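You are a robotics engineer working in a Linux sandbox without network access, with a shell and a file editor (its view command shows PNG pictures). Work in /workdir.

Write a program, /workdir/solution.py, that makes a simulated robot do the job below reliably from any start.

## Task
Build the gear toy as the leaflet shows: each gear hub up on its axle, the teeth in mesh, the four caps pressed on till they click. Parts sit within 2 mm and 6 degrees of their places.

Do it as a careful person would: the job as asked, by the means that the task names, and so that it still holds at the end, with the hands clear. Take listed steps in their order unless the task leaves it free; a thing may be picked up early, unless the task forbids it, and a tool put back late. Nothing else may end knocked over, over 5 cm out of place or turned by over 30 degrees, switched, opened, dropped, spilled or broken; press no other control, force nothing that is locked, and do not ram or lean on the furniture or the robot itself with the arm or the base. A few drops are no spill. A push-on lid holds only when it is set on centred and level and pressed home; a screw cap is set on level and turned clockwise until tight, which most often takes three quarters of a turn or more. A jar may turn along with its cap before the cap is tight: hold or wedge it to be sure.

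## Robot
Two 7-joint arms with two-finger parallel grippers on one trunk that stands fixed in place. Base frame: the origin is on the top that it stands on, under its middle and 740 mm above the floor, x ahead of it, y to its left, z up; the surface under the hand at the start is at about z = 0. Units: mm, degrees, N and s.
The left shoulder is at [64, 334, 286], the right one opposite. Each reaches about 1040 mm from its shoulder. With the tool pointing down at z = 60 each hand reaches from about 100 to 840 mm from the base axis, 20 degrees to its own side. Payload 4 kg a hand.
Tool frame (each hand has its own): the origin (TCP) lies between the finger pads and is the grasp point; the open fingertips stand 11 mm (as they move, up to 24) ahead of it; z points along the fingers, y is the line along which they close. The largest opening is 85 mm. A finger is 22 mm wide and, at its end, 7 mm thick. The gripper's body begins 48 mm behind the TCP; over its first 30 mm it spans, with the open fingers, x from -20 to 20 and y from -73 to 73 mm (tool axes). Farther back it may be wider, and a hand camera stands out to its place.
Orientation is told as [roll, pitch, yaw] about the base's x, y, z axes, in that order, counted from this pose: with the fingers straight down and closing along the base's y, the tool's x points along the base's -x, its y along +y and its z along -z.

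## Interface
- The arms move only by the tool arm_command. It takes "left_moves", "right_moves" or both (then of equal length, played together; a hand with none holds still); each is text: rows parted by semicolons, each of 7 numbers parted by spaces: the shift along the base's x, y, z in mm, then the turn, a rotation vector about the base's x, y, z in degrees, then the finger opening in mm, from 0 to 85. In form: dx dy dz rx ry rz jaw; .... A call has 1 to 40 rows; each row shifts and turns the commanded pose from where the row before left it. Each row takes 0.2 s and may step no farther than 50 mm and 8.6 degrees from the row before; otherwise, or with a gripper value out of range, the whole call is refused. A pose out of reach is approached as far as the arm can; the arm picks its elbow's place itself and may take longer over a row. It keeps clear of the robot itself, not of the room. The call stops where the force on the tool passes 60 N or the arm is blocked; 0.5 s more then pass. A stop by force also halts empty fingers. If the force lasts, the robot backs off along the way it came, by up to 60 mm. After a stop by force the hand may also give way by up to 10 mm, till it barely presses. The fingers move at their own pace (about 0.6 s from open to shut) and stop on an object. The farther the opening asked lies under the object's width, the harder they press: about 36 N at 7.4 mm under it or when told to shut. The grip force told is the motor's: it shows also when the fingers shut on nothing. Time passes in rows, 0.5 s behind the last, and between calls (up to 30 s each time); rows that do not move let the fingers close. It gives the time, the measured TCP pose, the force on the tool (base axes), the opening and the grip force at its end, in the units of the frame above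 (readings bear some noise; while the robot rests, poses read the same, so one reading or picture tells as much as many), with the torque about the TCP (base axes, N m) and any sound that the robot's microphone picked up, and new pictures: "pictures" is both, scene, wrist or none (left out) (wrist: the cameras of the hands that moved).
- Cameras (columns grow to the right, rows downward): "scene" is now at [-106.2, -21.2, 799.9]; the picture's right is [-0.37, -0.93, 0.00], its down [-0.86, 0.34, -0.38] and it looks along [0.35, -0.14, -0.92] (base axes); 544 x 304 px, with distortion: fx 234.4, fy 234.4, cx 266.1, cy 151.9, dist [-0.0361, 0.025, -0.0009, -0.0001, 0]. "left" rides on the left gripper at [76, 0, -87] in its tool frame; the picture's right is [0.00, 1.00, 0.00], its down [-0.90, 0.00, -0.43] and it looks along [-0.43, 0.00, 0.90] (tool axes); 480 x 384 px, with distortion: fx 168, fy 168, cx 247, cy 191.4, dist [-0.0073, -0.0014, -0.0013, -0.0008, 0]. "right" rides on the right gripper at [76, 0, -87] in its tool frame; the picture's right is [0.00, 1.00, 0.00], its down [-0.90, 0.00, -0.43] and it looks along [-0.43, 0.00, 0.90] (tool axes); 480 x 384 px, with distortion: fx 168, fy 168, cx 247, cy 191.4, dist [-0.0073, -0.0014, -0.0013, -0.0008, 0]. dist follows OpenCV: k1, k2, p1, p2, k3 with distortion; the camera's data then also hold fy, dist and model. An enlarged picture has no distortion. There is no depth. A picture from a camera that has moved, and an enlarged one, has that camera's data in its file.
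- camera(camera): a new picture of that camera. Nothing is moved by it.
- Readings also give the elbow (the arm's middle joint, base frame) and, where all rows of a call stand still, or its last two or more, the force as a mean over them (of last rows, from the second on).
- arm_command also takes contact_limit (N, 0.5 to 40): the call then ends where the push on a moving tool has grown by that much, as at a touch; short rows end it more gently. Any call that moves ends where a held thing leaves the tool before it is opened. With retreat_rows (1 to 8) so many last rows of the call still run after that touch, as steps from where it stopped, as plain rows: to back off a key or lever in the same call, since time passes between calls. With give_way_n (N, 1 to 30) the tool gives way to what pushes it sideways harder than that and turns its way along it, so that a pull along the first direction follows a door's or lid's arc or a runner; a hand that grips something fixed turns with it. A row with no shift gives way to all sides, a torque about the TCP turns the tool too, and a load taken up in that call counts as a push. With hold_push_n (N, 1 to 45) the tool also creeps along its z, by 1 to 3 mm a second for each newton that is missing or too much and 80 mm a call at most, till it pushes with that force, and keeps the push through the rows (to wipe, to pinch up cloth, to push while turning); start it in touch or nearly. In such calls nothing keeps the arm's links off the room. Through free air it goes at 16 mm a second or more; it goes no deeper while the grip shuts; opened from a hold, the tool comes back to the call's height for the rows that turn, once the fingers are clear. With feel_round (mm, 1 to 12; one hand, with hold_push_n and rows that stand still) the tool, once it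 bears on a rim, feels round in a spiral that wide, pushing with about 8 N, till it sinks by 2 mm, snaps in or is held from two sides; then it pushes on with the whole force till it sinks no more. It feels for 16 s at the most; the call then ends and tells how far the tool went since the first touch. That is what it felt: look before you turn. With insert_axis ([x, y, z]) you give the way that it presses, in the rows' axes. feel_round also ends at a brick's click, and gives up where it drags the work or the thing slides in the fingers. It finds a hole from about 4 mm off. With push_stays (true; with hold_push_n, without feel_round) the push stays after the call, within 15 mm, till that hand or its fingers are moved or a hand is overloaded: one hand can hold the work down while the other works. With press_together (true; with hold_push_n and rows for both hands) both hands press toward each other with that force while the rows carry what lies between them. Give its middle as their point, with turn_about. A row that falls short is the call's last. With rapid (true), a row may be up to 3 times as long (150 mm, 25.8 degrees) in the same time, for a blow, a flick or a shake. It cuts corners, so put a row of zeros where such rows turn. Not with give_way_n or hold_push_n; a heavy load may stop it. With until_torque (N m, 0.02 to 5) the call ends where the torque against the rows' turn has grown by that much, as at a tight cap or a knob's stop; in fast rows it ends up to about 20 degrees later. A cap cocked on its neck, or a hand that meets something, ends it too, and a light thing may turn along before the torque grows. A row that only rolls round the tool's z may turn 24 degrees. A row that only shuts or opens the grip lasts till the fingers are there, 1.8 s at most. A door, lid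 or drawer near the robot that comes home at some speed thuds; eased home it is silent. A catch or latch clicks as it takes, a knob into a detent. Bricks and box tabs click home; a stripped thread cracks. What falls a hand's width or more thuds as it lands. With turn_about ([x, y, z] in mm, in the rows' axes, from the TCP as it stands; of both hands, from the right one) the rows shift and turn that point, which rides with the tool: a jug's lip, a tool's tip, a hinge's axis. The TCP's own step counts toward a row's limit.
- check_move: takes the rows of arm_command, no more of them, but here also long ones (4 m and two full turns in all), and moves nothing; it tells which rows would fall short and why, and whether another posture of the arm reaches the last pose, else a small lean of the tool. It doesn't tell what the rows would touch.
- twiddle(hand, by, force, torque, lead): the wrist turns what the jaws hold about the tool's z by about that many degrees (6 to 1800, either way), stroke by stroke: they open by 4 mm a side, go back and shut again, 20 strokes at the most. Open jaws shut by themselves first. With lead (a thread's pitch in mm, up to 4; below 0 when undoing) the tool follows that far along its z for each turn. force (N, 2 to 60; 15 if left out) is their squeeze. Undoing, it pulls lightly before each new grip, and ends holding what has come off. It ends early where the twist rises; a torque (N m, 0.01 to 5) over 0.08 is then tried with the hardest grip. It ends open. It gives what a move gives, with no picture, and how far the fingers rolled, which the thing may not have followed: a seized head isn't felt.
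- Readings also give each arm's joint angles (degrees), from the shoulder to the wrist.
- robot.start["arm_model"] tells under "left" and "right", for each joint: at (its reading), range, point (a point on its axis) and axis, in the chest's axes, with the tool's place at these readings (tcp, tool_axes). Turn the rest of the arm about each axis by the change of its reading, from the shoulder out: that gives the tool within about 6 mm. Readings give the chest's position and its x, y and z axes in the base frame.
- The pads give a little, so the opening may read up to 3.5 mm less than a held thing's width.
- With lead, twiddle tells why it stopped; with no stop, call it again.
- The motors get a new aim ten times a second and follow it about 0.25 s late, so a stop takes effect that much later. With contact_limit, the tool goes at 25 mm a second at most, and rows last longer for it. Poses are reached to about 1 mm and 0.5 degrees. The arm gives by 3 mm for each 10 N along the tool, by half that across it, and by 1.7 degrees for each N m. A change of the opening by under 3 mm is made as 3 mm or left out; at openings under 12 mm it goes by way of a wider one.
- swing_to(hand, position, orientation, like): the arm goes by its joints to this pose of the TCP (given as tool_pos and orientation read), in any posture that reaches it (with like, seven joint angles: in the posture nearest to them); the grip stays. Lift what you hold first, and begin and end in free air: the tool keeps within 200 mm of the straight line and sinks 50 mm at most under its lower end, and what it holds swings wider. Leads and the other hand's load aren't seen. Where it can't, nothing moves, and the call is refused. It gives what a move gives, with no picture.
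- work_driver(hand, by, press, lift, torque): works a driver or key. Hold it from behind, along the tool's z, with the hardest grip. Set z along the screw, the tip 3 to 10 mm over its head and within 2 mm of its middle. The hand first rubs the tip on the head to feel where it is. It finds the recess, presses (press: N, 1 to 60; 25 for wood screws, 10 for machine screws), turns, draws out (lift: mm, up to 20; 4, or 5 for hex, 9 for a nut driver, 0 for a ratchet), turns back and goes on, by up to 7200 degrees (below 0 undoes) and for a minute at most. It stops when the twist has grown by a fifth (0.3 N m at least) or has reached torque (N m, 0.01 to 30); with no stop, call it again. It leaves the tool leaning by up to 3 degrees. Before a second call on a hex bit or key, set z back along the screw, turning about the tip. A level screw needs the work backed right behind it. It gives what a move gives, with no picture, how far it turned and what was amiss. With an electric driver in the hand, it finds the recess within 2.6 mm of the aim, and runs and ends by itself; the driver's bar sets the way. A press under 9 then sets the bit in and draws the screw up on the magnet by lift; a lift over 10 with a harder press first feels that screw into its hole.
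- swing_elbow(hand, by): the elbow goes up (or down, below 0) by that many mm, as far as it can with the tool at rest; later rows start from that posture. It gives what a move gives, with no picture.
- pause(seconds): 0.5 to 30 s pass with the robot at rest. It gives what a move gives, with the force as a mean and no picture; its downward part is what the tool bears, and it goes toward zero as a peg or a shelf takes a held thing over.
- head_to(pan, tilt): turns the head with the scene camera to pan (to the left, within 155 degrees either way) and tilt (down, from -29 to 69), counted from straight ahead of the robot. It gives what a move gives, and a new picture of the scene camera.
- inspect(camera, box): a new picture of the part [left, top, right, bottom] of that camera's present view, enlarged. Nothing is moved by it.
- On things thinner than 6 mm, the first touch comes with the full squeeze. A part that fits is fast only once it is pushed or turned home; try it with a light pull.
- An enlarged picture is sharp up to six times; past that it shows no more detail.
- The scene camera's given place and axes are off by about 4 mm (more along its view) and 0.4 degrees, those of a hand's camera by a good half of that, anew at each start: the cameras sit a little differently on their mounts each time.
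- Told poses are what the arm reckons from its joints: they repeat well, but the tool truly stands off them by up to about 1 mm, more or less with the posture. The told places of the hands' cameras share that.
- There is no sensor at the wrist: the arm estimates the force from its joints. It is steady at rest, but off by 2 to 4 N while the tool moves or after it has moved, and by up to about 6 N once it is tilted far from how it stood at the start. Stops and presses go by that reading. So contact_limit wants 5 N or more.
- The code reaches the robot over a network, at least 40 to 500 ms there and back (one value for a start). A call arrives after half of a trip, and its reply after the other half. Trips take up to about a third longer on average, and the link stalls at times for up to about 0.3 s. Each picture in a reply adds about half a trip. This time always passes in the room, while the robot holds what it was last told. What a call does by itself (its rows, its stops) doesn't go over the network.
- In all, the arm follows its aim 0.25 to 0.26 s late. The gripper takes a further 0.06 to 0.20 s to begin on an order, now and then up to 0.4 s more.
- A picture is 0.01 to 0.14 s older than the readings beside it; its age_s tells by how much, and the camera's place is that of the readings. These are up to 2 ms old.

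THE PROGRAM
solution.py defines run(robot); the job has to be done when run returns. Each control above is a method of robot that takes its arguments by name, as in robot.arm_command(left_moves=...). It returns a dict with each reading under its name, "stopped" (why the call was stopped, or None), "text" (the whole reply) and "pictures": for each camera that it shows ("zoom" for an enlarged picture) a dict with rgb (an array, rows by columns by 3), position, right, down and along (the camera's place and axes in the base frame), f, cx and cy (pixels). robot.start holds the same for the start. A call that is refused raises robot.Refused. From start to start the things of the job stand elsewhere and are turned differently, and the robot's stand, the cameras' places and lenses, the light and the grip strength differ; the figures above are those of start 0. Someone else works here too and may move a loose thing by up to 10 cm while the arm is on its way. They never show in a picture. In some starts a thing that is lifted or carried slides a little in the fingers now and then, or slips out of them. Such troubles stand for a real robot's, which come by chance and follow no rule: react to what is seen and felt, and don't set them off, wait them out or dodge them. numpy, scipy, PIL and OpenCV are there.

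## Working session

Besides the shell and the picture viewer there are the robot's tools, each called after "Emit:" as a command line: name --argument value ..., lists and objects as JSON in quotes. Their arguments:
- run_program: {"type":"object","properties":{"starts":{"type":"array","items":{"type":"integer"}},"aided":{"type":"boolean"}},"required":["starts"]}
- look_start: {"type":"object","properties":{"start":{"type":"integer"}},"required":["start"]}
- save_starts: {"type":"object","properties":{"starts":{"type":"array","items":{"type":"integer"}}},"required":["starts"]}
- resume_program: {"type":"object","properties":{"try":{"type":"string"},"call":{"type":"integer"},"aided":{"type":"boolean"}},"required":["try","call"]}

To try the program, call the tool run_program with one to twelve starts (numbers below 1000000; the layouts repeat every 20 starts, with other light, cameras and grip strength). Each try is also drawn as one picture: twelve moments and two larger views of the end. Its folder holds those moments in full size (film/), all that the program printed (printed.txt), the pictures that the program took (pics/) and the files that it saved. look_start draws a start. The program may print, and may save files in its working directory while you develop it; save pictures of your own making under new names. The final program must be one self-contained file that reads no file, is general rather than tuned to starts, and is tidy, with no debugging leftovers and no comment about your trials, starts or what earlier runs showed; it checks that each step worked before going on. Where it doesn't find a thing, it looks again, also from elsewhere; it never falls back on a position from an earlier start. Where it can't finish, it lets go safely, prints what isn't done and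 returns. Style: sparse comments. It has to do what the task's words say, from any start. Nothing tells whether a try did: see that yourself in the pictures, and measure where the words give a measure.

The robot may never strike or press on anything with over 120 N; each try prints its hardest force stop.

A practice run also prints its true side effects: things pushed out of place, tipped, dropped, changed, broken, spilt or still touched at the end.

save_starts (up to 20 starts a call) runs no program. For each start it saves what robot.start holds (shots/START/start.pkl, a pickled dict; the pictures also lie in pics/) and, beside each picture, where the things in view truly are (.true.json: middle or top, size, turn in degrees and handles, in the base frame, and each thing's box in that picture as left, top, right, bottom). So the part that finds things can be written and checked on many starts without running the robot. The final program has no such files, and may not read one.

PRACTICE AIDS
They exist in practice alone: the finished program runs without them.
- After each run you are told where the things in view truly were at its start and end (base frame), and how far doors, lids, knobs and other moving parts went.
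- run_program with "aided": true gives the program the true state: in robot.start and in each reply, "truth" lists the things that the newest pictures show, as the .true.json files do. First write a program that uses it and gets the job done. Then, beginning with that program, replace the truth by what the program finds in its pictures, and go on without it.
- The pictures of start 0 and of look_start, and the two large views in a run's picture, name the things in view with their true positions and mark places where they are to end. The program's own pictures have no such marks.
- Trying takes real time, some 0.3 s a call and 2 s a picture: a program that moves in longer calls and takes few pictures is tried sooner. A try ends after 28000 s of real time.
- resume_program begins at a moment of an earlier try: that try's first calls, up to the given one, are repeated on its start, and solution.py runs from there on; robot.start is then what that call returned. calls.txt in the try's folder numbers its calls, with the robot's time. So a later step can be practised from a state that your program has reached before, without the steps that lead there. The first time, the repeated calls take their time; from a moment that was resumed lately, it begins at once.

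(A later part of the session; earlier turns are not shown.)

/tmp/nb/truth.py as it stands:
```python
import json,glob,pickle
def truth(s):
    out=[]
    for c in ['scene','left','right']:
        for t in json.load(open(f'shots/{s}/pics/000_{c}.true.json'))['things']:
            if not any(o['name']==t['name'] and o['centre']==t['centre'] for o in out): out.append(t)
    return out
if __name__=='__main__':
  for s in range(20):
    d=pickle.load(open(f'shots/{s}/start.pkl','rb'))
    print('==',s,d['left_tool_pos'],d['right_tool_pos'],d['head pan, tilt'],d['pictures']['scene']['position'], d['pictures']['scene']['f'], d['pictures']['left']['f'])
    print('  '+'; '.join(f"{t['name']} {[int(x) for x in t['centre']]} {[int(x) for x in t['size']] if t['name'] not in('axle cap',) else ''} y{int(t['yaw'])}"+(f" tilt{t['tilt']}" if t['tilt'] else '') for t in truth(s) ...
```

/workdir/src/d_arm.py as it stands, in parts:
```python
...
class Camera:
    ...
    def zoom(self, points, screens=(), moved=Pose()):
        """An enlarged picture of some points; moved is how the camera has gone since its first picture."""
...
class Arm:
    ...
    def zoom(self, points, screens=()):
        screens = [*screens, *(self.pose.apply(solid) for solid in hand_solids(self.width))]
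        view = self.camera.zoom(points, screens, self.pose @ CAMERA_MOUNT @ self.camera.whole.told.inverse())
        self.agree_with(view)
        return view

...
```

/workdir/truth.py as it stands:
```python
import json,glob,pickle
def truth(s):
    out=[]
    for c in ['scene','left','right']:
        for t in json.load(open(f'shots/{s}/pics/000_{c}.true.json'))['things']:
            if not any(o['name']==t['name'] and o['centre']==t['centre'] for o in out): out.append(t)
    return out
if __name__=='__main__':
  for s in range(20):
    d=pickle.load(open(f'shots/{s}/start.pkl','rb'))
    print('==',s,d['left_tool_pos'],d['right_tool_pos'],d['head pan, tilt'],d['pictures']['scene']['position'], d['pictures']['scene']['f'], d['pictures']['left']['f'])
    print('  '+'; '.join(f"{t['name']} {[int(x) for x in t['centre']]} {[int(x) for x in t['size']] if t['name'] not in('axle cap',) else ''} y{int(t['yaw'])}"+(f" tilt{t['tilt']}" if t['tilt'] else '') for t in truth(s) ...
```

View /workdir/runs/033_start102/film.png

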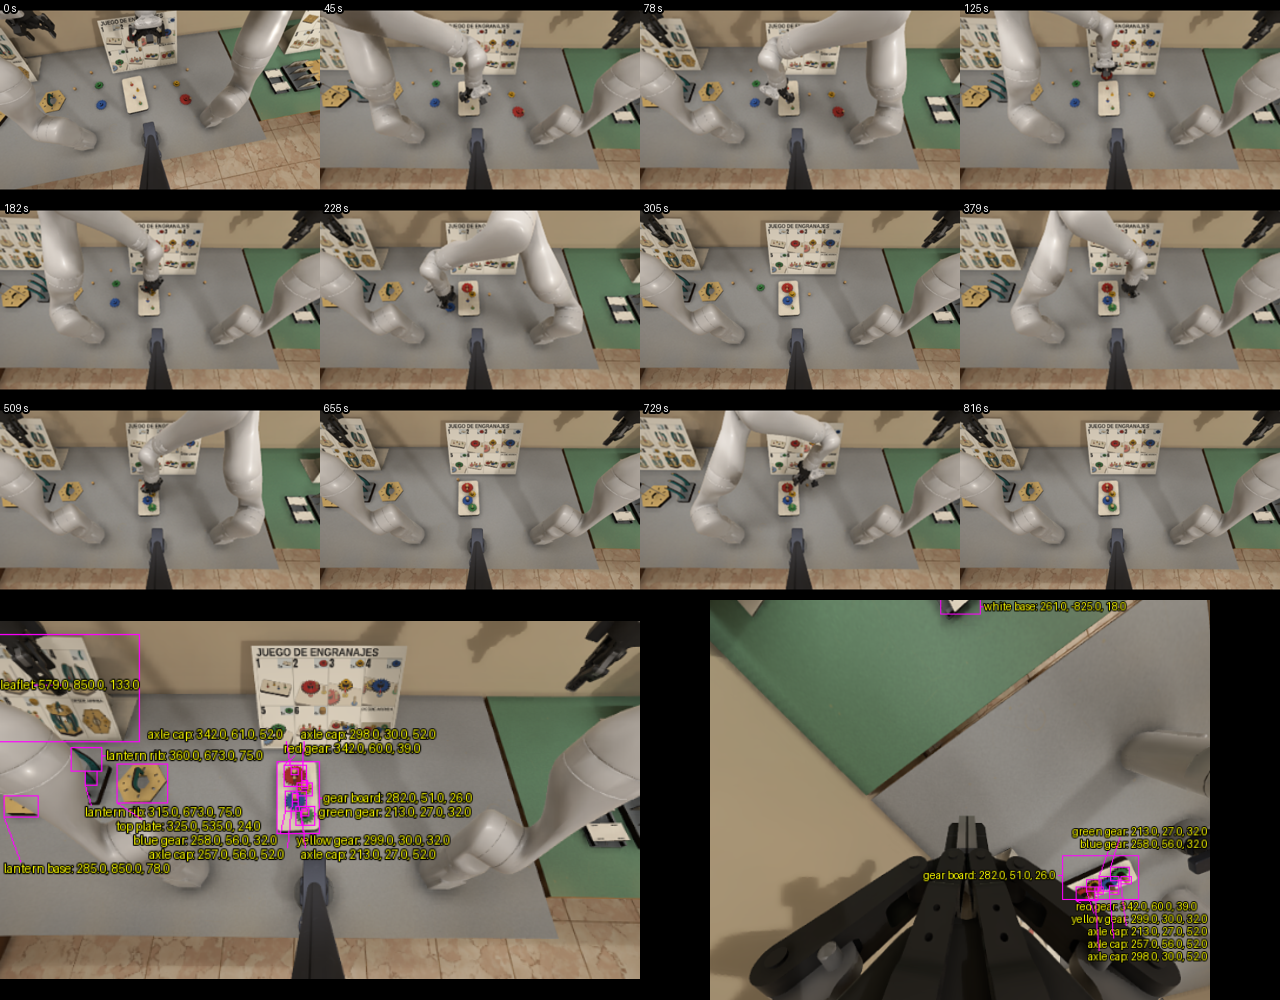

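```bash
cd /workdir && sed -n 1500,1812p solution.py
```

```text
        bodies = (np.array([[*spot[:2], 10, arm.load.radius + 28]]) for spot in spots)
        spots = [spot for spot, body in zip(spots, bodies) if min(room.tall_gap(arm, body), room.low_gap(body)) > 0]
        for (_, rest), spot in product(rests(kind, hold, arm.taken.width), spots):
            for spin in sorted(range(-180, 180, 20), key=abs):
                part = Part(kind, rest.turned(arm.pose.yaw - (rest @ hold).yaw + spin).shifted(spot))
                tool = part.pose @ hold
                if (arm.reaches(tool, 5) and arm.reaches(tool.shifted(HOVER * Z), 5)
                        and room.gap(arm, tool, arm.taken.opening) > 8):
                    settled = part.settled()
                    upright = settled.pose.tilt < 4
                    best = self.grasps(settled, colour, [0] if upright else LEANS[4:])[:1]
                    if best and (best[0].direct if upright else best[0].cost < 240):
                        return part.pose, settled
                    break
        raise Setback("there is no free spot")

    # Handling

    def close_on(self, arm, part, hold):
        """Goes down round a part, looking on the way, and grips it; False if the part has gone."""
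        views = []
        for height in (42, 0):
            base = part.footing
            goal = (base @ hold).shifted(height * base.axis)
            abreast = goal.shifted(base.axis * ((arm.aim.pos - goal.pos) @ base.axis))
            if not (arm.move(abreast) and arm.move(goal, contact_limit=8)):
                if not arm.stopped:
                    arm.barred.append(goal)
                return False
            found = self.measure(arm, part, views)
            views = [m.view for m in found.matches]
            if found.share < 0.5 or not part.stands_like(Part(part.kind, found.pose), 4 + height / 7):
                return False
            part = self.update(part, found.pose)
        arm.grip(part.width - 9)
        arm.taken, arm.load = part, Part(part.kind, arm.pose.inverse() @ part.pose).squared()
        self.check_load(arm)
        self.room.loose = [p for p in self.room.loose if p is not part]
        return True

    def pick(self, kind, colour):
        """Takes the loose part of a kind that is nearest to an axle and lifts it; returns how."""
        room = self.room
        for _ in range(12):
            axle = room.board @ axle_pose(colour)
            parts = sorted((p for p in room.loose if p.kind == kind), key=lambda p: p.pose.distance(axle))
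            if not parts:
                raise Setback(f"no {kind} part is to be seen")
            part, grasp = next(((p, g) for p in parts for g in self.grasps(p, colour)), (parts[0], None))
            if not grasp:
                if room.doubts(part):
                    self.drag(part)
                raise self.doubt(part, f"no hand gets at the {kind} part")
            arm = grasp.arm
            self.make_way_for(arm)
            with suppress(NoWay):
                self.travel(arm, (part.footing @ grasp.hold).shifted(HOVER * part.footing.axis))
                hover = arm.aim
                arm.grip(part.opening)
                seen = self.spot(arm, part)
                if seen.stands_like(part, 12):
                    if self.close_on(arm, seen, grasp.hold):
                        self.lift(arm)
                        return grasp
                    arm.move(hover)
        raise Setback(f"the {kind} part is not to be had")

    def drag(self, part):
        """Draws a part that cannot be gripped toward open ground, with the shut fingers on its top."""
        room, points, options = self.room, np.vstack(part.solids), []
        top = points[points[:, 2] > points[:, 2].max() - 1].mean(0)
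        for arm, shift in product(self.arms, ring(35, 0, around(12))[0]):
            bodies = np.array([[*(part.middle + share * shift), part.radius] for share in (0.5, 1)])
            openness = np.mean([min(room.tall_gap(arm, body), room.low_gap(body, part.middle[:2]), 40)
                                for body in bodies[:, None]])
            for yaw in range(0, 360, 30):
                tool = tool_pose(top + TIP * Z, yaw)
                way = [tool.shifted(by) for by in (HOVER * Z, 0, shift / 2, shift)]
                if all(arm.reaches(pose, 5) and room.gap(arm, pose, 0, part.middle[:2]) > 1 for pose in way):
                    options.append((openness - arm.wound(tool) / 60, arm, tool, shift))
        if options:
            _, arm, tool, shift = max(options, key=lambda option: option[0])
            self.make_way_for(arm)
            self.travel(arm, tool.shifted(HOVER * Z))
            arm.grip(0)
            arm.move(tool.shifted(-3 * Z), contact_limit=6)
            if arm.pose.z < tool.z + 3:
                arm.push(5)
                arm.move(arm.aim.shifted(shift), step=4, hold_push_n=5)
            self.rise(arm, 110)

    def let_go(self, arm, gap=10):
        arm.load = None
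        for more in (-2, 2, gap):
            arm.grip(min(arm.taken.width + more, 85))
        self.rise(arm, max(arm.aim.z + 55, 105))

    def set_down(self, arm, colour):
        taken = []
        for _ in range(20):
            rest, settled = self.free_spot(arm, colour, taken)
            with suppress(NoWay):
                self.travel(arm, (rest @ arm.load.pose.inverse()).shifted(CARRY * Z))
                leeway = 4 if self.look_at_load(arm) else 15
                tool = rest @ arm.load.pose.inverse()
                arm.move(tool.shifted(-2 * Z), contact_limit=6)
                self.check_load(arm)
                if arm.pose.z < tool.z + leeway:
                    self.room.loose.append(settled)
                    return self.let_go(arm, 18)
                taken.append(rest.xy)
                self.lift(arm)
        raise Setback("the part cannot be set down")

    def aim_at_axle(self, arm, colour):
        """Carries the held part beside its axle, looks, and returns the pose in which it would be seated."""
        room, kind = self.room, arm.load.kind
        for _ in range(8):
            planned = room.board
            seating = next(iter(self.seatings(arm, kind, colour, arm.load.pose.inverse())), None)
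            if not seating:
                return None
            with suppress(NoWay):
                self.travel(arm, seating.look)
                if not self.look_at_load(arm):
                    return None
                board = self.look_at_board(arm).pose
                if room.board.distance(planned) < 8 and room.board.angle(planned) < 6 and arm.held().pose.tilt < 4:
                    top = board @ axle_pose(colour, AXLE_TOP)
                    if kind == "cap":
                        return Pose.level(top.xy, CAP_SEAT, arm.held().pose.yaw)
                    return Pose.level(top.xy, SEAT, board.yaw if kind == "red" else self.meshing_yaw(arm, colour))
        raise Setback(f"the {kind} part does not get to its axle")

    def meshing_yaw(self, arm, colour):
        """The nearest turn at which the held gear's teeth fit between those of the gear before it."""
        room, mate = self.room, COLOURS[COLOURS.index(colour) - 1]
        found = self.look_at_gear(arm, mate, room.board, (1, 1, 1.5, 0.2, 0.2, 6))
        if found.share > 0.7:
            room.gears[mate] = wrap(found.pose.yaw - room.board.yaw)
        line, yaw = bearing(np.subtract(AXLES[colour], AXLES[mate])), arm.held().pose.yaw
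        meshed = room.board.yaw + line + 180 - (180 - TEETH[mate] * (line - room.gears[mate])) / TEETH[colour]
        return yaw + wrap(meshed - yaw, 360 / TEETH[colour])

    def lower(self, arm, seat, to, limit=8):
        """Lowers the held part till it touches or is at a height over its seat; returns its height over the seat."""
        arm.move(arm.aim.shifted((seat.z + to - arm.held().pose.z) * Z), step=4, contact_limit=limit)
        self.check_load(arm)
        return arm.held().pose.z - seat.z

    def thread(self, arm, seat, colour):
        """Brings the held part's hole over the axle's end; False if it does not get there."""
        tool, top = seat @ arm.load.pose.inverse(), AXLE_TOP - seat.z
        for aside in (np.zeros(3), *ring(1.4, 0, np.radians([0, 180, 90, 270]))[0]):
            above = tool.shifted(tool.rot @ aside + (top + 3) * Z)
            if not (arm.move(above.at_height(arm.aim.z), contact_limit=15) and arm.move(above, contact_limit=10)):
                break
            height = self.lower(arm, seat, top - 5)
            if top - 3 < height < top - 0.9:
                height = self.lower(arm, seat, top - 5, 14)
            if height < top - 3:
                axle = self.look_at_board(arm).pose @ axle_pose(colour)
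                return np.linalg.norm(axle.xy - arm.held().pose.xy) < 3.5
            arm.move(arm.aim.at_height(above.z))
        self.check_load(arm)
        return False

    def spin(self, arm, degrees):
        """Turns the held part about its own axis."""
        arm.move((arm.aim @ arm.load.pose).turned(degrees) @ arm.load.pose.inverse())

    def seat_gear(self, arm, seat, colour):
        for nudge in (0, 0, 0.07, -0.07, 0.15, -0.15):
            self.look_at_load(arm)
            yaw = seat.yaw if colour == "red" else self.meshing_yaw(arm, colour) + nudge * 360 / TEETH[colour]
            self.spin(arm, wrap(yaw - arm.held().pose.yaw))
            if self.lower(arm, seat, -1) < 2.5:
                return self.let_go(arm)
            arm.move(arm.aim.shifted(3 * Z))

    def seat_cap(self, arm, seat, colour):
        arm.clicked = False
        for limit in (10, 18, 28):
            if not arm.clicked:
                self.lower(arm, seat, -4 - 0.4 * limit, limit)
        self.let_go(arm, 6)
        if arm.clicked:
            self.pressed.add(colour)

    def put_on(self, arm, colour):
        """Brings the held part onto its axle and lets go; else lifts it clear again."""
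        finish = self.seat_cap if arm.load.kind == "cap" else self.seat_gear
        seat = self.aim_at_axle(arm, colour)
        if seat and self.thread(arm, seat, colour):
            finish(arm, seat, colour)
        if arm.load:
            self.lift(arm)
        return not arm.load

    def fit_part(self, kind, colour):
        for _ in range(8):
            grasp = self.pick(kind, colour)
            if grasp.direct and any(self.put_on(grasp.arm, colour) for _ in range(2)):
                return self.inspect_axle(grasp.arm, colour)
            self.set_down(grasp.arm, colour)
        raise Setback(f"the {kind} part does not get onto its axle")

    def press_cap(self, colour):
        """Presses a cap that sits on its axle home with the shut fingers."""
        room, hold = self.room, tool_pose((0, 0, CAP_TOP + TIP), 0)
        options = [(seating, arm) for arm in self.arms for seating in self.seatings(arm, "cap", colour, hold)]
        if not options:
            raise Setback(f"no hand gets at the {colour} gear's cap")
        seating, arm = min(options, key=lambda option: option[0].cost + option[1].pose.z / 20)
        self.make_way_for(arm)
        self.travel(arm, seating.look)
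        arm.grip(0)
        top = self.look_at_board(arm).pose @ axle_pose(colour, CAP_SEAT + CAP_TOP)
        tool = Pose(top.pos + TIP * Z, seating.tool.rot)
        above = arm.move(tool.at_height(arm.aim.z), contact_limit=10)
        if above and not arm.move(tool.shifted(-7 * Z), contact_limit=6):
            arm.push(45)
            self.pressed.add(colour)
        self.rise(arm, 115)
        arm.grip(40)
        self.inspect_axle(arm, colour)

    def crank_is_set(self):
        """Whether the crank points along the board as in the leaflet; if not, turns the red gear toward that."""
        room = self.room
        self.inspect_axle(self.face_board(), "red")
        if abs(room.gears["red"]) < 2.5:
            return True
        gear, by = room.fitted()[0], np.clip(-room.gears["red"], -30, 30)
        for grasp in self.grasps(gear, "red", [0]):
            arm, tool = grasp.arm, gear.footing @ grasp.hold
            if arm.reaches(tool.turned(by), 3) and room.gap(arm, tool.turned(by), gear.opening, tool.xy) > 1.5:
                self.make_way_for(arm)
                self.travel(arm, tool.shifted(HOVER * Z))
                arm.grip(gear.opening)
                self.look_at_board(arm)
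                if self.close_on(arm, room.fitted()[0], grasp.hold):
                    self.spin(arm, np.clip(wrap(room.board.yaw - arm.held().pose.yaw), -30, 30))
                    self.let_go(arm)
                self.rise(arm, 110)
                break
        return False

    def todo(self):
        """The colours of the axles that still need their gear, and then of those that need their cap."""
        room = self.room
        return [c for c in COLOURS if c not in room.gears] + [c for c in COLOURS if c not in room.home]

    def progress(self):
        return len(self.room.gears) + len(self.room.caps) + len(self.room.home)

    def step(self):
        room, colour, before = self.room, self.todo()[0], self.progress()
        if colour not in room.gears:
            self.fit_part(colour, colour)
        elif colour not in room.caps:
            self.fit_part("cap", colour)
        else:
            self.press_cap(colour)
        if self.progress() <= before:
            self.lost_at = (room.board @ axle_pose(colour)).xy
            raise Setback(f"the part on the {colour} gear's axle is not seen seated")

    def empty_hand(self, arm):
        """Sets down what a hand still holds; a gear that sits on its axle stays there."""
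        self.check_load(arm)
        if arm.load and arm.load.kind in self.room.gears:
            self.let_go(arm)
        elif arm.load:
            self.lift(arm)
            self.set_down(arm, self.todo()[0])

    def attempt(self):
        for arm in self.arms:
            self.empty_hand(arm)
        self.survey()
        while self.todo():
            self.step()
        if not any(self.crank_is_set() for _ in range(4)):
            raise Setback("the crank does not point as in the leaflet")

    def withdraw(self, arm):
        with suppress(*self.mishaps):
            self.empty_hand(arm)
        with suppress(*self.mishaps):
            if arm.load:
                arm.move(arm.aim.shifted(-arm.held().pose.z * Z), contact_limit=6)
                self.let_go(arm)
            self.park(arm)

    def build(self):
        attempts, done = Counter(), False
        while not done and attempts[self.progress()] < 7:
            attempts[self.progress()] += 1
            try:
                self.attempt()
                done = True
            except self.mishaps as mishap:
                print("Setback:", mishap)
        for arm in sorted(self.arms, key=lambda arm: arm.pose.z):
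            self.withdraw(arm)
        undone = [f"the {c} gear" for c in COLOURS if c not in self.room.gears]
        undone += [f"the {c} gear's cap" for c in COLOURS if c not in self.room.home]
        print("The toy is built." if done else "Not done: " + (", ".join(undone) or "turning the crank into place"))


def run(robot):
    Job(robot).build()
```

```bash
cd /workdir && cat > /tmp/chk33.py <<'E'
import numpy as np
AX={"red": (-60.6, -5.9), "yellow": (-15.82, 22.08), "blue": (23.75, -5.62), "green": (69.48, 20.78)}
D={100:((293,-111,-87),[(284,-50),(314,-94),(288,-135),(317,-179)],-87),
101:((291,27,-103),[(299,88),(317,37),(280,5),(296,-45)],-103),
102:((282,51,-177),[(342,60),(299,30),(258,56),(213,27)],-177),
103:((214,-41,125),[(254,-87),(205,-66),(206,-18),(158,5)],124),
104:((330,66,179),[(391,71),(345,44),(307,72),(260,47)],179),
105:((220,140,179),[(281,145),(235,117),(196,146),(150,120)],177),
106:((248,-29,-8),[(188,-27),(236,-6),(271,-38),(320,-18)],-7),
107:((366,103,-92),[(362,164),(389,118),(359,79),(385,32)],-92),
108:((179,76,-66),[(149,129),(193,99),(184,52),(227,21)],-66),
109:((203,60,32),[(155,23),(177,70),(226,67),(251,114)],32)}
for s,(b,g,ry) in D.items():
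    a=np.radians(b[2]);R=np.array([[np.cos(a),-np.sin(a)],[np.sin(a),np.cos(a)]])
    print(s,[round(float(np.linalg.norm(R@AX[c]+b[:2]-np.array(p))),1) for c,p in zip(AX,g)],ry-b[2])
E
python3 /tmp/chk33.py; head -c 1500 runs/033_start102/calls.txt; echo; for s in 100 101 102 103 104 105 106 107 108 109; do echo $s $(grep -c -i "left the tool" runs/033_start$s/calls.txt) $(grep -c -i "snap\|click" runs/033_start$s/calls.txt) $(grep -c -i thud runs/033_start$s/calls.txt) $(grep -c hold_push runs/033_start$s/calls.txt); done
```

```text
100 [0.8, 0.2, 0.6, 0.5] 0
101 [0.6, 1.0, 0.2, 0.5] 0
102 [0.2, 0.2, 0.6, 0.8] 0
103 [0.5, 0.6, 1.1, 1.3] -1
104 [0.3, 0.6, 0.6, 0.6] 0
105 [0.3, 0.8, 0.4, 0.5] -2
106 [1.0, 1.2, 0.3, 0.3] 1
107 [0.3, 0.4, 0.7, 1.1] 0
108 [0.1, 0.5, 0.5, 0.8] 0
109 [0.3, 0.9, 0.8, 0.5] 0
1 1.3 s arm_command
2 5.9 s swing_to
3 7.0 s arm_command
4 8.4 s arm_command
5 20.7 s swing_to
6 21.8 s arm_command
7 23.2 s head_to
8 23.5 s inspect
9 24.2 s inspect
10 25.9 s swing_to
11 30.2 s swing_to
12 31.4 s arm_command
13 31.6 s inspect
14 32.1 s inspect
15 32.6 s inspect
16 37.8 s swing_to
17 38.9 s arm_command
18 39.1 s inspect
19 45.1 s swing_to
20 46.2 s arm_command
21 46.4 s inspect
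22 56.7 s swing_to
23 57.8 s swing_to
24 59.0 s arm_command
25 60.1 s swing_to
26 64.9 s swing_to
27 66.1 s arm_command
28 66.3 s inspect
29 71.6 s swing_to
30 72.7 s arm_command
31 73.0 s inspect
32 78.2 s swing_to
33 79.4 s arm_command
34 79.6 s inspect
35 89.3 s swing_to
36 90.5 s arm_command
37 90.8 s inspect
38 91.6 s inspect
39 92.2 s inspect
40 92.5 s inspect
41 92.9 s inspect
42 93.2 s inspect
43 99.3 s swing_to
44 103.2 s swing_to
45 104.4 s arm_command
46 105.9 s arm_command
47 106.1 s inspect
48 106.5 s inspect
49 107.7 s arm_command
50 110.6 s arm_command
51 110.8 s inspect
52 112.1 s arm_command
53 114.7 s arm_command
54 115.0 s inspect
55 116.6 s arm_command
56 118.2 s arm_command
57 124.5 s swing_to
58 125.7 s arm_command
59 125.9 s inspect
60 126.3 s inspect
61 129.8 s arm_command
62 131.2 s arm_command
63 132.6 s arm_command
64 132.8 s inspect
65 133.2 s inspect
66 134.4 s arm_command
67 136.8 s arm_command
68 138.9 s arm_command
69 140.0 s arm_command
70 141.3 s arm_command
71 142.9 s arm_command
72 143.1 s inspect
73 151.0 s swing_to
74 152.1 s arm_command
75 153.5 
100 0 0 0 0
101 0 0 0 0
102 0 0 0 0
103 0 0 0 0
104 0 0 0 0
105 0 0 0 0
106 0 0 0 0
107 0 0 0 0
108 0 0 0 0
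109 0 0 0 0
```

Emit:
run_program --starts '[110,111,112,113,114,115,116,117,118,119]'

```text
start 110: the program ran to its end; ended at 469 s after 314 calls; force stops 0; side effects: none; picture: runs/034_start110/film.png
truly, at the start (base frame, mm): gear board middle [287.0, 81.0, 26.0], turned 71.0 degrees; red gear middle [137.0, -150.0, 17.0], turned -104.0 degrees; yellow gear middle [196.0, -266.0, 10.0], turned 118.0 degrees; blue gear middle [235.0, 279.0, 10.0], turned -76.0 degrees; green gear middle [431.0, -33.0, 10.0], turned -89.0 degrees; axle cap middle [462.0, 65.0, 9.0], turned -106.0 degrees; axle cap middle [362.0, 274.0, 9.0], turned 167.0 degrees; axle cap middle [343.0, -184.0, 9.0], turned -44.0 degrees; axle cap middle [354.0, -244.0, 9.0], turned 60.0 degrees; leaflet middle [598.0, 142.0, 133.0], turned -90.0 degrees; top plate middle [375.0, 535.0, 24.0], turned -86.0 degrees
truly, at the end (base frame, mm): gear board middle [286.0, 81.0, 26.0], turned 71.0 degrees; red gear middle [272.0, 21.0, 39.0], turned 71.0 degrees; yellow gear middle [260.0, 73.0, 32.0], turned 130.0 degrees; blue gear middle [299.0, 101.0, 32.0], turned 30.0 degrees; green gear middle [289.0, 153.0, 32.0], turned 153.0 degrees; axle cap middle [272.0, 21.0, 52.0], turned -81.0 degrees; axle cap middle [260.0, 73.0, 52.0], turned 87.0 degrees; axle cap middle [299.0, 101.0, 52.0], turned -4.0 degrees; axle cap middle [289.0, 153.0, 52.0], turned 131.0 degrees; lantern rib middle [410.0, 673.0, 75.0], turned -90.0 degrees; lantern rib middle [365.0, 673.0, 75.0], turned -90.0 degrees; lantern rib middle [320.0, 673.0, 75.0], turned -90.0 degrees; top plate middle [375.0, 535.0, 24.0], turned -86.0 degrees; white base middle [311.0, -825.0,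 18.0], turned -92.0 degrees; leaflet middle [629.0, 850.0, 133.0], turned -90.0 degrees; lantern base middle [335.0, 850.0, 78.0], turned -90.0 degrees
The toy is built.

start 111: the program ran to its end; ended at 527 s after 313 calls; force stops 0; side effects: none; picture: runs/034_start111/film.png
truly, at the start (base frame, mm): gear board middle [330.0, 26.0, 26.0], turned -95.0 degrees; red gear middle [370.0, -351.0, 17.0], turned 21.0 degrees; yellow gear middle [162.0, 141.0, 10.0], turned -148.0 degrees; blue gear middle [297.0, 348.0, 10.0], turned -41.0 degrees; green gear middle [459.0, -10.0, 10.0], turned -35.0 degrees; axle cap middle [350.0, 271.0, 9.0], turned -100.0 degrees; axle cap middle [433.0, 266.0, 9.0], turned -17.0 degrees; axle cap middle [230.0, 146.0, 9.0], turned 12.0 degrees; axle cap middle [227.0, -122.0, 9.0], turned 93.0 degrees; leaflet middle [624.0, 74.0, 133.0], turned -92.0 degrees
truly, at the end (base frame, mm): gear board middle [330.0, 27.0, 26.0], turned -95.0 degrees; red gear middle [330.0, 88.0, 39.0], turned -95.0 degrees; yellow gear middle [353.0, 41.0, 32.0], turned -121.0 degrees; blue gear middle [323.0, 4.0, 32.0], turned -40.0 degrees; green gear middle [345.0, -44.0, 32.0], turned 50.0 degrees; axle cap middle [322.0, 4.0, 52.0], turned -164.0 degrees; axle cap middle [345.0, -44.0, 52.0], turned -55.0 degrees; axle cap middle [329.0, 88.0, 52.0], turned 17.0 degrees; axle cap middle [354.0, 41.0, 52.0], turned 86.0 degrees; lantern rib middle [410.0, 673.0, 75.0], turned -90.0 degrees; lantern rib middle [365.0, 673.0, 75.0], turned -90.0 degrees; lantern rib middle [320.0, 673.0, 75.0], turned -90.0 degrees; top plate middle [375.0, 535.0, 24.0], turned -86.0 degrees; white base middle [311.0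, -825.0, 18.0], turned -92.0 degrees; leaflet middle [629.0, 850.0, 133.0], turned -90.0 degrees; lantern base middle [335.0, 850.0, 78.0], turned -90.0 degrees
The toy is built.

start 112: the program ran to its end; ended at 650 s after 363 calls; force stops 0; side effects: none; picture: runs/034_start112/film.png
truly, at the start (base frame, mm): gear board middle [235.0, -50.0, 26.0], turned -90.0 degrees; red gear middle [361.0, -16.0, 17.0], turned -36.0 degrees; yellow gear middle [337.0, -215.0, 10.0], turned -57.0 degrees; blue gear middle [45.0, 135.0, 10.0], turned -67.0 degrees; green gear middle [313.0, 175.0, 10.0], turned -44.0 degrees; axle cap middle [388.0, 92.0, 9.0], turned -12.0 degrees; axle cap middle [173.0, 327.0, 9.0], turned 86.0 degrees; axle cap middle [99.0, -50.0, 9.0], turned 179.0 degrees; axle cap middle [122.0, 18.0, 9.0], turned -37.0 degrees; leaflet middle [529.0, -50.0, 133.0], turned -90.0 degrees; top plate middle [275.0, 435.0, 24.0], turned -86.0 degrees; lantern rib middle [310.0, 573.0, 75.0], turned -90.0 degrees; lantern rib middle [265.0, 573.0, 75.0], turned -90.0 degrees; lantern rib middle [220.0, 573.0, 75.0], turned -90.0 degrees
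truly, at the end (base frame, mm): gear board middle [235.0, -50.0, 26.0], turned -91.0 degrees; red gear middle [230.0, 11.0, 39.0], turned -92.0 degrees; yellow gear middle [258.0, -34.0, 32.0], turned 25.0 degrees; blue gear middle [229.0, -73.0, 32.0], turned -77.0 degrees; green gear middle [255.0, -120.0, 32.0], turned 126.0 degrees; axle cap middle [229.0, -73.0, 52.0], turned -47.0 degrees; axle cap middle [255.0, -120.0, 52.0], turned 69.0 degrees; axle cap middle [258.0, -34.0, 52.0], turned -170.0 degrees; axle cap middle [230.0, 11.0, 52.0], turned -55.0 degrees; lantern rib middle [310.0, 573.0, 75.0], turned -90.0 degrees; lantern rib middle [265.0, 573.0, 75.0], turned -90.0 degrees; lantern rib middle [220.0, 573.0, 75.0], turned -90.0 degrees; leaflet middle [529.0, 750.0, 133.0], turned -90.0 degrees; top plate middle [275.0, 435.0, 24.0], turned -86.0 degrees; lantern base middle [235.0, 750.0, 78.0], turned -90.0 degrees
The toy is built.

start 113: the program ran to its end; ended at 449 s after 292 calls; force stops 0; side effects: none; picture: runs/034_start113/film.png
truly, at the start (base frame, mm): gear board middle [301.0, -17.0, 26.0], turned -85.0 degrees; red gear middle [394.0, -208.0, 17.0], turned -113.0 degrees; yellow gear middle [211.0, -285.0, 10.0], turned 132.0 degrees; blue gear middle [374.0, 289.0, 10.0], turned -161.0 degrees; green gear middle [193.0, 204.0, 10.0], turned -10.0 degrees; axle cap middle [330.0, 209.0, 9.0], turned 60.0 degrees; axle cap middle [444.0, 37.0, 9.0], turned 143.0 degrees; axle cap middle [284.0, -324.0, 9.0], turned 46.0 degrees; leaflet middle [630.0, -35.0, 133.0], turned -91.0 degrees; top plate middle [375.0, 435.0, 24.0], turned -86.0 degrees
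truly, at the end (base frame, mm): gear board middle [300.0, -17.0, 26.0], turned -85.0 degrees; red gear middle [289.0, 43.0, 39.0], turned -85.0 degrees; yellow gear middle [321.0, 1.0, 32.0], turned 28.0 degrees; blue gear middle [297.0, -41.0, 32.0], turned -107.0 degrees; green gear middle [327.0, -84.0, 32.0], turned 40.0 degrees; axle cap middle [321.0, 1.0, 52.0], turned 17.0 degrees; axle cap middle [289.0, 43.0, 52.0], turned -167.0 degrees; axle cap middle [327.0, -84.0, 52.0], turned 50.0 degrees; axle cap middle [297.0, -41.0, 52.0], turned -72.0 degrees; lantern rib middle [410.0, 573.0, 75.0], turned -90.0 degrees; lantern rib middle [365.0, 573.0, 75.0], turned -90.0 degrees; lantern rib middle [320.0, 573.0, 75.0], turned -90.0 degrees; top plate middle [375.0, 435.0, 24.0], turned -86.0 degrees; lantern base middle [335.0, 750.0, 78.0], turned -90.0 degrees; leaflet middle [629.0, 750.0, 133.0], turned -90.0 degrees
The toy is built.

start 114: the program ran to its end; ended at 564 s after 363 calls; force stops 0; side effects: none; picture: runs/034_start114/film.png
truly, at the start (base frame, mm): gear board middle [349.0, 15.0, 26.0], turned 1.0 degrees; red gear middle [94.0, -214.0, 17.0], turned 54.0 degrees; yellow gear middle [244.0, -119.0, 10.0], turned 109.0 degrees; blue gear middle [149.0, 58.0, 10.0], turned 27.0 degrees; green gear middle [240.0, 270.0, 10.0], turned 21.0 degrees; axle cap middle [274.0, 187.0, 9.0], turned 146.0 degrees; axle cap middle [193.0, 406.0, 9.0], turned 126.0 degrees; axle cap middle [118.0, -136.0, 9.0], turned -138.0 degrees; axle cap middle [364.0, -228.0, 9.0], turned 121.0 degrees; leaflet middle [579.0, 0.0, 133.0], turned -90.0 degrees; top plate middle [325.0, 485.0, 24.0], turned -86.0 degrees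; lantern rib middle [360.0, 623.0, 75.0], turned -90.0 degrees; lantern rib middle [315.0, 623.0, 75.0], turned -90.0 degrees
truly, at the end (base frame, mm): gear board middle [348.0, 16.0, 26.0], turned 0.0 degrees; red gear middle [287.0, 9.0, 39.0], turned 0.0 degrees; yellow gear middle [332.0, 37.0, 32.0], turned -107.0 degrees; blue gear middle [372.0, 10.0, 32.0], turned -118.0 degrees; green gear middle [417.0, 37.0, 32.0], turned 128.0 degrees; axle cap middle [287.0, 10.0, 52.0], turned 85.0 degrees; axle cap middle [417.0, 37.0, 52.0], turned 126.0 degrees; axle cap middle [372.0, 10.0, 52.0], turned -110.0 degrees; axle cap middle [332.0, 38.0, 52.0], turned -176.0 degrees; lantern rib middle [360.0, 623.0, 75.0], turned -90.0 degrees; lantern rib middle [315.0, 623.0, 75.0], turned -90.0 degrees; lantern rib middle [270.0, 623.0, 75.0], turned -90.0 degrees; top plate middle [325.0, 485.0, 24.0], turned -86.0 degrees; leaflet middle [579.0, 800.0, 133.0], turned -90.0 degrees
Setback: the blue part is not in the fingers
The toy is built.

start 115: the program ran to its end; ended at 501 s after 318 calls; force stops 0; side effects: none; picture: runs/034_start115/film.png
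truly, at the start (base frame, mm): gear board middle [214.0, 128.0, 26.0], turned -163.0 degrees; red gear middle [258.0, -140.0, 17.0], turned 90.0 degrees; yellow gear middle [202.0, -26.0, 10.0], turned -114.0 degrees; blue gear middle [415.0, 132.0, 10.0], turned 144.0 degrees; green gear middle [373.0, -52.0, 10.0], turned -152.0 degrees; axle cap middle [224.0, 252.0, 9.0], turned 89.0 degrees; axle cap middle [423.0, 264.0, 9.0], turned 54.0 degrees; axle cap middle [431.0, 18.0, 9.0], turned -75.0 degrees; axle cap middle [139.0, -311.0, 9.0], turned 20.0 degrees; leaflet middle [579.0, -50.0, 133.0], turned -90.0 degrees; top plate middle [325.0, 435.0, 24.0], turned -86.0 degrees; lantern rib middle [360.0, 573.0, 75.0], turned -90.0 degrees; lantern rib middle [315.0, 573.0, 75.0], turned -90.0 degrees; lantern rib middle [270.0, 573.0, 75.0], turned -90.0 degrees
truly, at the end (base frame, mm): gear board middle [214.0, 129.0, 26.0], turned -163.0 degrees; red gear middle [270.0, 152.0, 39.0], turned -163.0 degrees; yellow gear middle [236.0, 112.0, 32.0], turned 6.0 degrees; blue gear middle [189.0, 127.0, 32.0], turned 61.0 degrees; green gear middle [153.0, 88.0, 32.0], turned -150.0 degrees; axle cap middle [270.0, 152.0, 52.0], turned 34.0 degrees; axle cap middle [189.0, 127.0, 52.0], turned 73.0 degrees; axle cap middle [235.0, 112.0, 52.0], turned -86.0 degrees; axle cap middle [153.0, 89.0, 52.0], turned 55.0 degrees; lantern rib middle [360.0, 573.0, 75.0], turned -90.0 degrees; lantern rib middle [315.0, 573.0, 75.0], turned -90.0 degrees; lantern rib middle [270.0, 573.0, 75.0], turned -90.0 degrees; leaflet middle [579.0, 750.0, 133.0], turned -90.0 degrees; top plate middle [325.0, 435.0, 24.0], turned -86.0 degrees; lantern base middle [285.0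, 750.0, 78.0], turned -90.0 degrees
The toy is built.

start 116: the program ran to its end; ended at 591 s after 333 calls; force stops 0; side effects: none; picture: runs/034_start116/film.png
truly, at the start (base frame, mm): gear board middle [278.0, 54.0, 26.0], turned -88.0 degrees; red gear middle [148.0, -17.0, 17.0], turned -101.0 degrees; yellow gear middle [84.0, 104.0, 10.0], turned 108.0 degrees; blue gear middle [93.0, 219.0, 10.0], turned 137.0 degrees; green gear middle [259.0, 341.0, 10.0], turned 133.0 degrees; axle cap middle [284.0, 247.0, 9.0], turned 31.0 degrees; axle cap middle [389.0, 24.0, 9.0], turned 132.0 degrees; axle cap middle [233.0, -197.0, 9.0], turned 94.0 degrees; leaflet middle [529.0, 50.0, 133.0], turned -90.0 degrees; top plate middle [275.0, 535.0, 24.0], turned -86.0 degrees; lantern rib middle [310.0, 673.0, 75.0], turned -90.0 degrees; lantern rib middle [265.0, 673.0, 75.0], turned -90.0 degrees
truly, at the end (base frame, mm): gear board middle [278.0, 54.0, 26.0], turned -88.0 degrees; red gear middle [269.0, 115.0, 39.0], turned -88.0 degrees; yellow gear middle [299.0, 70.0, 32.0], turned -3.0 degrees; blue gear middle [272.0, 30.0, 32.0], turned 134.0 degrees; green gear middle [301.0, -15.0, 32.0], turned 176.0 degrees; axle cap middle [273.0, 30.0, 52.0], turned 26.0 degrees; axle cap middle [299.0, 71.0, 52.0], turned -170.0 degrees; axle cap middle [270.0, 115.0, 52.0], turned 19.0 degrees; axle cap middle [301.0, -15.0, 52.0], turned 107.0 degrees; lantern rib middle [310.0, 673.0, 75.0], turned -90.0 degrees; lantern rib middle [265.0, 673.0, 75.0], turned -90.0 degrees; lantern rib middle [220.0, 673.0, 75.0], turned -90.0 degrees; top plate middle [275.0, 535.0, 24.0], turned -86.0 degrees; leaflet middle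 [529.0, 850.0, 133.0], turned -90.0 degrees
The toy is built.

start 117: the program ran to its end; ended at 490 s after 293 calls; force stops 0; side effects: none; picture: runs/034_start117/film.png
truly, at the start (base frame, mm): gear board middle [284.0, 24.0, 26.0], turned 179.0 degrees; red gear middle [380.0, -117.0, 17.0], turned 21.0 degrees; yellow gear middle [224.0, -115.0, 10.0], turned -97.0 degrees; blue gear middle [463.0, 26.0, 10.0], turned -133.0 degrees; green gear middle [396.0, 183.0, 10.0], turned -75.0 degrees; axle cap middle [284.0, 131.0, 9.0], turned -127.0 degrees; axle cap middle [315.0, 289.0, 9.0], turned -56.0 degrees; axle cap middle [354.0, -221.0, 9.0], turned -32.0 degrees; axle cap middle [455.0, -278.0, 9.0], turned -30.0 degrees; leaflet middle [626.0, -32.0, 133.0], turned -90.0 degrees; top plate middle [375.0, 435.0, 24.0], turned -86.0 degrees
truly, at the end (base frame, mm): gear board middle [284.0, 24.0, 26.0], turned 179.0 degrees; red gear middle [345.0, 29.0, 39.0], turned 180.0 degrees; yellow gear middle [300.0, 2.0, 32.0], turned 14.0 degrees; blue gear middle [260.0, 30.0, 32.0], turned -127.0 degrees; green gear middle [214.0, 5.0, 32.0], turned -33.0 degrees; axle cap middle [345.0, 29.0, 52.0], turned -81.0 degrees; axle cap middle [260.0, 30.0, 52.0], turned -32.0 degrees; axle cap middle [300.0, 2.0, 52.0], turned 26.0 degrees; axle cap middle [214.0, 5.0, 52.0], turned 30.0 degrees; lantern rib middle [410.0, 573.0, 75.0], turned -90.0 degrees; lantern rib middle [365.0, 573.0, 75.0], turned -90.0 degrees; lantern rib middle [320.0, 573.0, 75.0], turned -90.0 degrees; top plate middle [375.0, 435.0, 24.0], turned -86.0 degrees; lantern base middle [335.0, 750.0, 78.0], turned -90.0 degrees; leaflet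 middle [629.0, 750.0, 133.0], turned -90.0 degrees; lantern rib middle [410.0, 926.0, 75.0], turned 90.0 degrees
The toy is built.

start 118: the program ran to its end; ended at 448 s after 306 calls; force stops 0; side effects: none; picture: runs/034_start118/film.png
truly, at the start (base frame, mm): gear board middle [128.0, 0.0, 26.0], turned 92.0 degrees; red gear middle [347.0, -132.0, 17.0], turned 28.0 degrees; yellow gear middle [303.0, 35.0, 10.0], turned 177.0 degrees; blue gear middle [299.0, 136.0, 10.0], turned -39.0 degrees; green gear middle [106.0, 204.0, 10.0], turned 14.0 degrees; axle cap middle [405.0, 3.0, 9.0], turned 24.0 degrees; axle cap middle [287.0, -241.0, 9.0], turned 128.0 degrees; leaflet middle [529.0, 50.0, 133.0], turned -90.0 degrees; top plate middle [275.0, 535.0, 24.0], turned -86.0 degrees
truly, at the end (base frame, mm): gear board middle [128.0, 0.0, 26.0], turned 92.0 degrees; red gear middle [136.0, -60.0, 39.0], turned 92.0 degrees; yellow gear middle [107.0, -17.0, 32.0], turned 41.0 degrees; blue gear middle [133.0, 23.0, 32.0], turned -103.0 degrees; green gear middle [105.0, 68.0, 32.0], turned -95.0 degrees; axle cap middle [133.0, 24.0, 52.0], turned -79.0 degrees; axle cap middle [107.0, -17.0, 52.0], turned -20.0 degrees; axle cap middle [136.0, -61.0, 52.0], turned 89.0 degrees; axle cap middle [105.0, 69.0, 52.0], turned 117.0 degrees; lantern rib middle [310.0, 673.0, 75.0], turned -90.0 degrees; lantern rib middle [265.0, 673.0, 75.0], turned -90.0 degrees; lantern rib middle [220.0, 673.0, 75.0], turned -90.0 degrees; top plate middle [275.0, 535.0, 24.0], turned -86.0 degrees; leaflet middle [529.0, 850.0, 133.0], turned -90.0 degrees
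The toy is built.

start 119: the program ran to its end; ended at 465 s after 315 calls; force stops 0; side effects: none; picture: runs/034_start119/film.png
truly, at the start (base frame, mm): gear board middle [407.0, 162.0, 26.0], turned 87.0 degrees; red gear middle [467.0, -54.0, 17.0], turned -141.0 degrees; yellow gear middle [112.0, -61.0, 10.0], turned -82.0 degrees; blue gear middle [194.0, 304.0, 10.0], turned -136.0 degrees; green gear middle [468.0, 397.0, 10.0], turned 41.0 degrees; axle cap middle [361.0, 429.0, 9.0], turned 16.0 degrees; axle cap middle [265.0, 190.0, 9.0], turned 71.0 degrees; axle cap middle [190.0, -151.0, 9.0], turned 67.0 degrees; axle cap middle [344.0, 14.0, 9.0], turned -156.0 degrees; top plate middle [375.0, 585.0, 24.0], turned -86.0 degrees; lantern rib middle [410.0, 723.0, 75.0], turned -90.0 degrees; lantern rib middle [365.0, 723.0, 75.0], turned -90.0 degrees; leaflet middle [629.0, 100.0, 133.0], turned -90.0 degrees; lantern rib middle [320.0, 723.0, 75.0], turned -90.0 degrees
truly, at the end (base frame, mm): gear board middle [407.0, 162.0, 26.0], turned 87.0 degrees; red gear middle [410.0, 101.0, 39.0], turned 87.0 degrees; yellow gear middle [384.0, 148.0, 32.0], turned 142.0 degrees; blue gear middle [414.0, 186.0, 32.0], turned 8.0 degrees; green gear middle [390.0, 233.0, 32.0], turned -34.0 degrees; axle cap middle [414.0, 186.0, 52.0], turned -18.0 degrees; axle cap middle [384.0, 148.0, 52.0], turned 113.0 degrees; axle cap middle [410.0, 101.0, 52.0], turned 170.0 degrees; lantern rib middle [410.0, 723.0, 75.0], turned -90.0 degrees; lantern rib middle [365.0, 723.0, 75.0], turned -90.0 degrees; lantern rib middle [320.0, 723.0, 75.0], turned -90.0 degrees; top plate middle [375.0, 585.0, 24.0], turned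 -86.0 degrees; white base middle [311.0, -775.0, 18.0], turned -92.0 degrees; white base middle [219.0, -775.0, 18.0], turned -88.0 degrees
The toy is built.
```

```bash
cd /workdir && ls runs/033_start102/pics | wc -l; ls runs/033_start102/pics | head -8; grep -n head_to runs/033_start102/calls.txt runs/033_start106/calls.txt; ls runs/033_start102/pics | grep png | tr '\n' ' '
```

```text
322
000_left.json
000_left.png
000_right.json
000_right.png
000_scene.json
000_scene.png
009_scene.json
009_scene.png
runs/033_start102/calls.txt:7:7 23.2 s head_to
runs/033_start102/calls.txt:175:175 304.6 s head_to
runs/033_start102/calls.txt:262:262 431.5 s head_to
runs/033_start102/calls.txt:346:346 573.9 s head_to
runs/033_start102/calls.txt:381:381 655.0 s head_to
runs/033_start106/calls.txt:7:7 30.9 s head_to
runs/033_start106/calls.txt:58:58 136.2 s head_to
runs/033_start106/calls.txt:133:133 283.7 s head_to
000_left.png 000_right.png 000_scene.png 009_scene.png 010_zoom.png 011_zoom.png 016_zoom.png 017_zoom.png 018_zoom.png 022_zoom.png 026_zoom.png 035_zoom.png 039_zoom.png 043_zoom.png 047_zoom.png 048_zoom.png 049_zoom.png 050_zoom.png 051_zoom.png 052_zoom.png 059_zoom.png 060_zoom.png 063_zoom.png 067_zoom.png 074_zoom.png 075_zoom.png 080_zoom.png 081_zoom.png 089_zoom.png 094_zoom.png 095_zoom.png 098_zoom.png 102_zoom.png 108_zoom.png 109_zoom.png 110_zoom.png 114_zoom.png 115_zoom.png 116_zoom.png 124_zoom.png 134_zoom.png 135_zoom.png 138_zoom.png 143_zoom.png 144_zoom.png 148_zoom.png 149_zoom.png 152_zoom.png 156_zoom.png 162_zoom.png 163_zoom.png 164_zoom.png 168_zoom.png 169_zoom.png 170_zoom.png 178_zoom.png 188_zoom.png 189_zoom.png 193_zoom.png 196_zoom.png 205_scene.png 206_zoom.png 207_zoom.png 208_zoom.png 209_zoom.png 210_zoom.png 211_zoom.png 215_zoom.png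 216_zoom.png 221_zoom.png 222_zoom.png 225_zoom.png 228_zoom.png 234_zoom.png 235_zoom.png 236_zoom.png 240_zoom.png 241_zoom.png 242_zoom.png 250_zoom.png 254_zoom.png 255_zoom.png 258_zoom.png 261_zoom.png 267_zoom.png 268_zoom.png 272_zoom.png 279_zoom.png 283_zoom.png 284_zoom.png 287_zoom.png 290_zoom.png 298_scene.png 299_zoom.png 300_zoom.png 301_zoom.png 302_zoom.png 303_zoom.png 304_zoom.png 308_zoom.png 309_zoom.png 317_zoom.png 318_zoom.png 326_zoom.png 327_zoom.png 330_zoom.png 333_zoom.png 338_zoom.png 339_zoom.png 343_zoom.png 350_zoom.png 358_zoom.png 359_zoom.png 363_zoom.png 366_zoom.png 371_zoom.png 372_zoom.png 376_zoom.png 382_zoom.png 387_scene.png 388_zoom.png 389_zoom.png 390_zoom.png 391_zoom.png 392_zoom.png 393_zoom.png 398_zoom.png 399_zoom.png 406_zoom.png 408_zoom.png 424_scene.png 425_zoom.png 426_zoom.png 427_zoom.png 428_zoom.png 429_zoom.png 430_zoom.png 434_zoom.png 435_zoom.png 439_zoom.png 440_zoom.png 444_zoom.png 445_zoom.png 449_zoom.png 452_zoom.png 460_zoom.png 472_zoom.png 473_zoom.png 476_zoom.png 479_zoom.png 487_zoom.png 497_zoom.png 498_zoom.png 501_zoom.png 504_zoom.png 509_zoom.png 510_zoom.png 514_zoom.png 520_zoom.png 525_zoom.png 526_zoom.png 
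```

```bash
cd /workdir && python3 moved.py runs/034*; cat > /tmp/m.py <<'E'
import glob,cv2,numpy as np
def tile(fs,out,n=4):
    ims=[]
    for f in fs:
        im=cv2.imread(f);s=380/max(im.shape[:2]);im=cv2.resize(im,None,fx=s,fy=s,interpolation=cv2.INTER_AREA)
        c=np.zeros((380,380,3),np.uint8);c[:im.shape[0],:im.shape[1]]=im
        cv2.putText(c,f.split('/')[1][-3:]+' '+f.split('/')[-1][:3],(4,18),0,0.6,(0,255,255),2);ims.append(c)
    while len(ims)%n: ims.append(np.zeros((380,380,3),np.uint8))
    cv2.imwrite(out,np.vstack([np.hstack(ims[i:i+n]) for i in range(0,len(ims),n)]))
z=sorted(glob.glob('runs/034_start119/pics/*zoom.png'))
tile(z[-6:],'/tmp/e119.png',3)
tile([f'runs/033_start102/pics/{n}_zoom.png' for n in (287,290,308,309,398,399,406,408,434,435,439,440)],'/tmp/e102.png')
E
python3 /tmp/m.py
```

```text
checked 10
```

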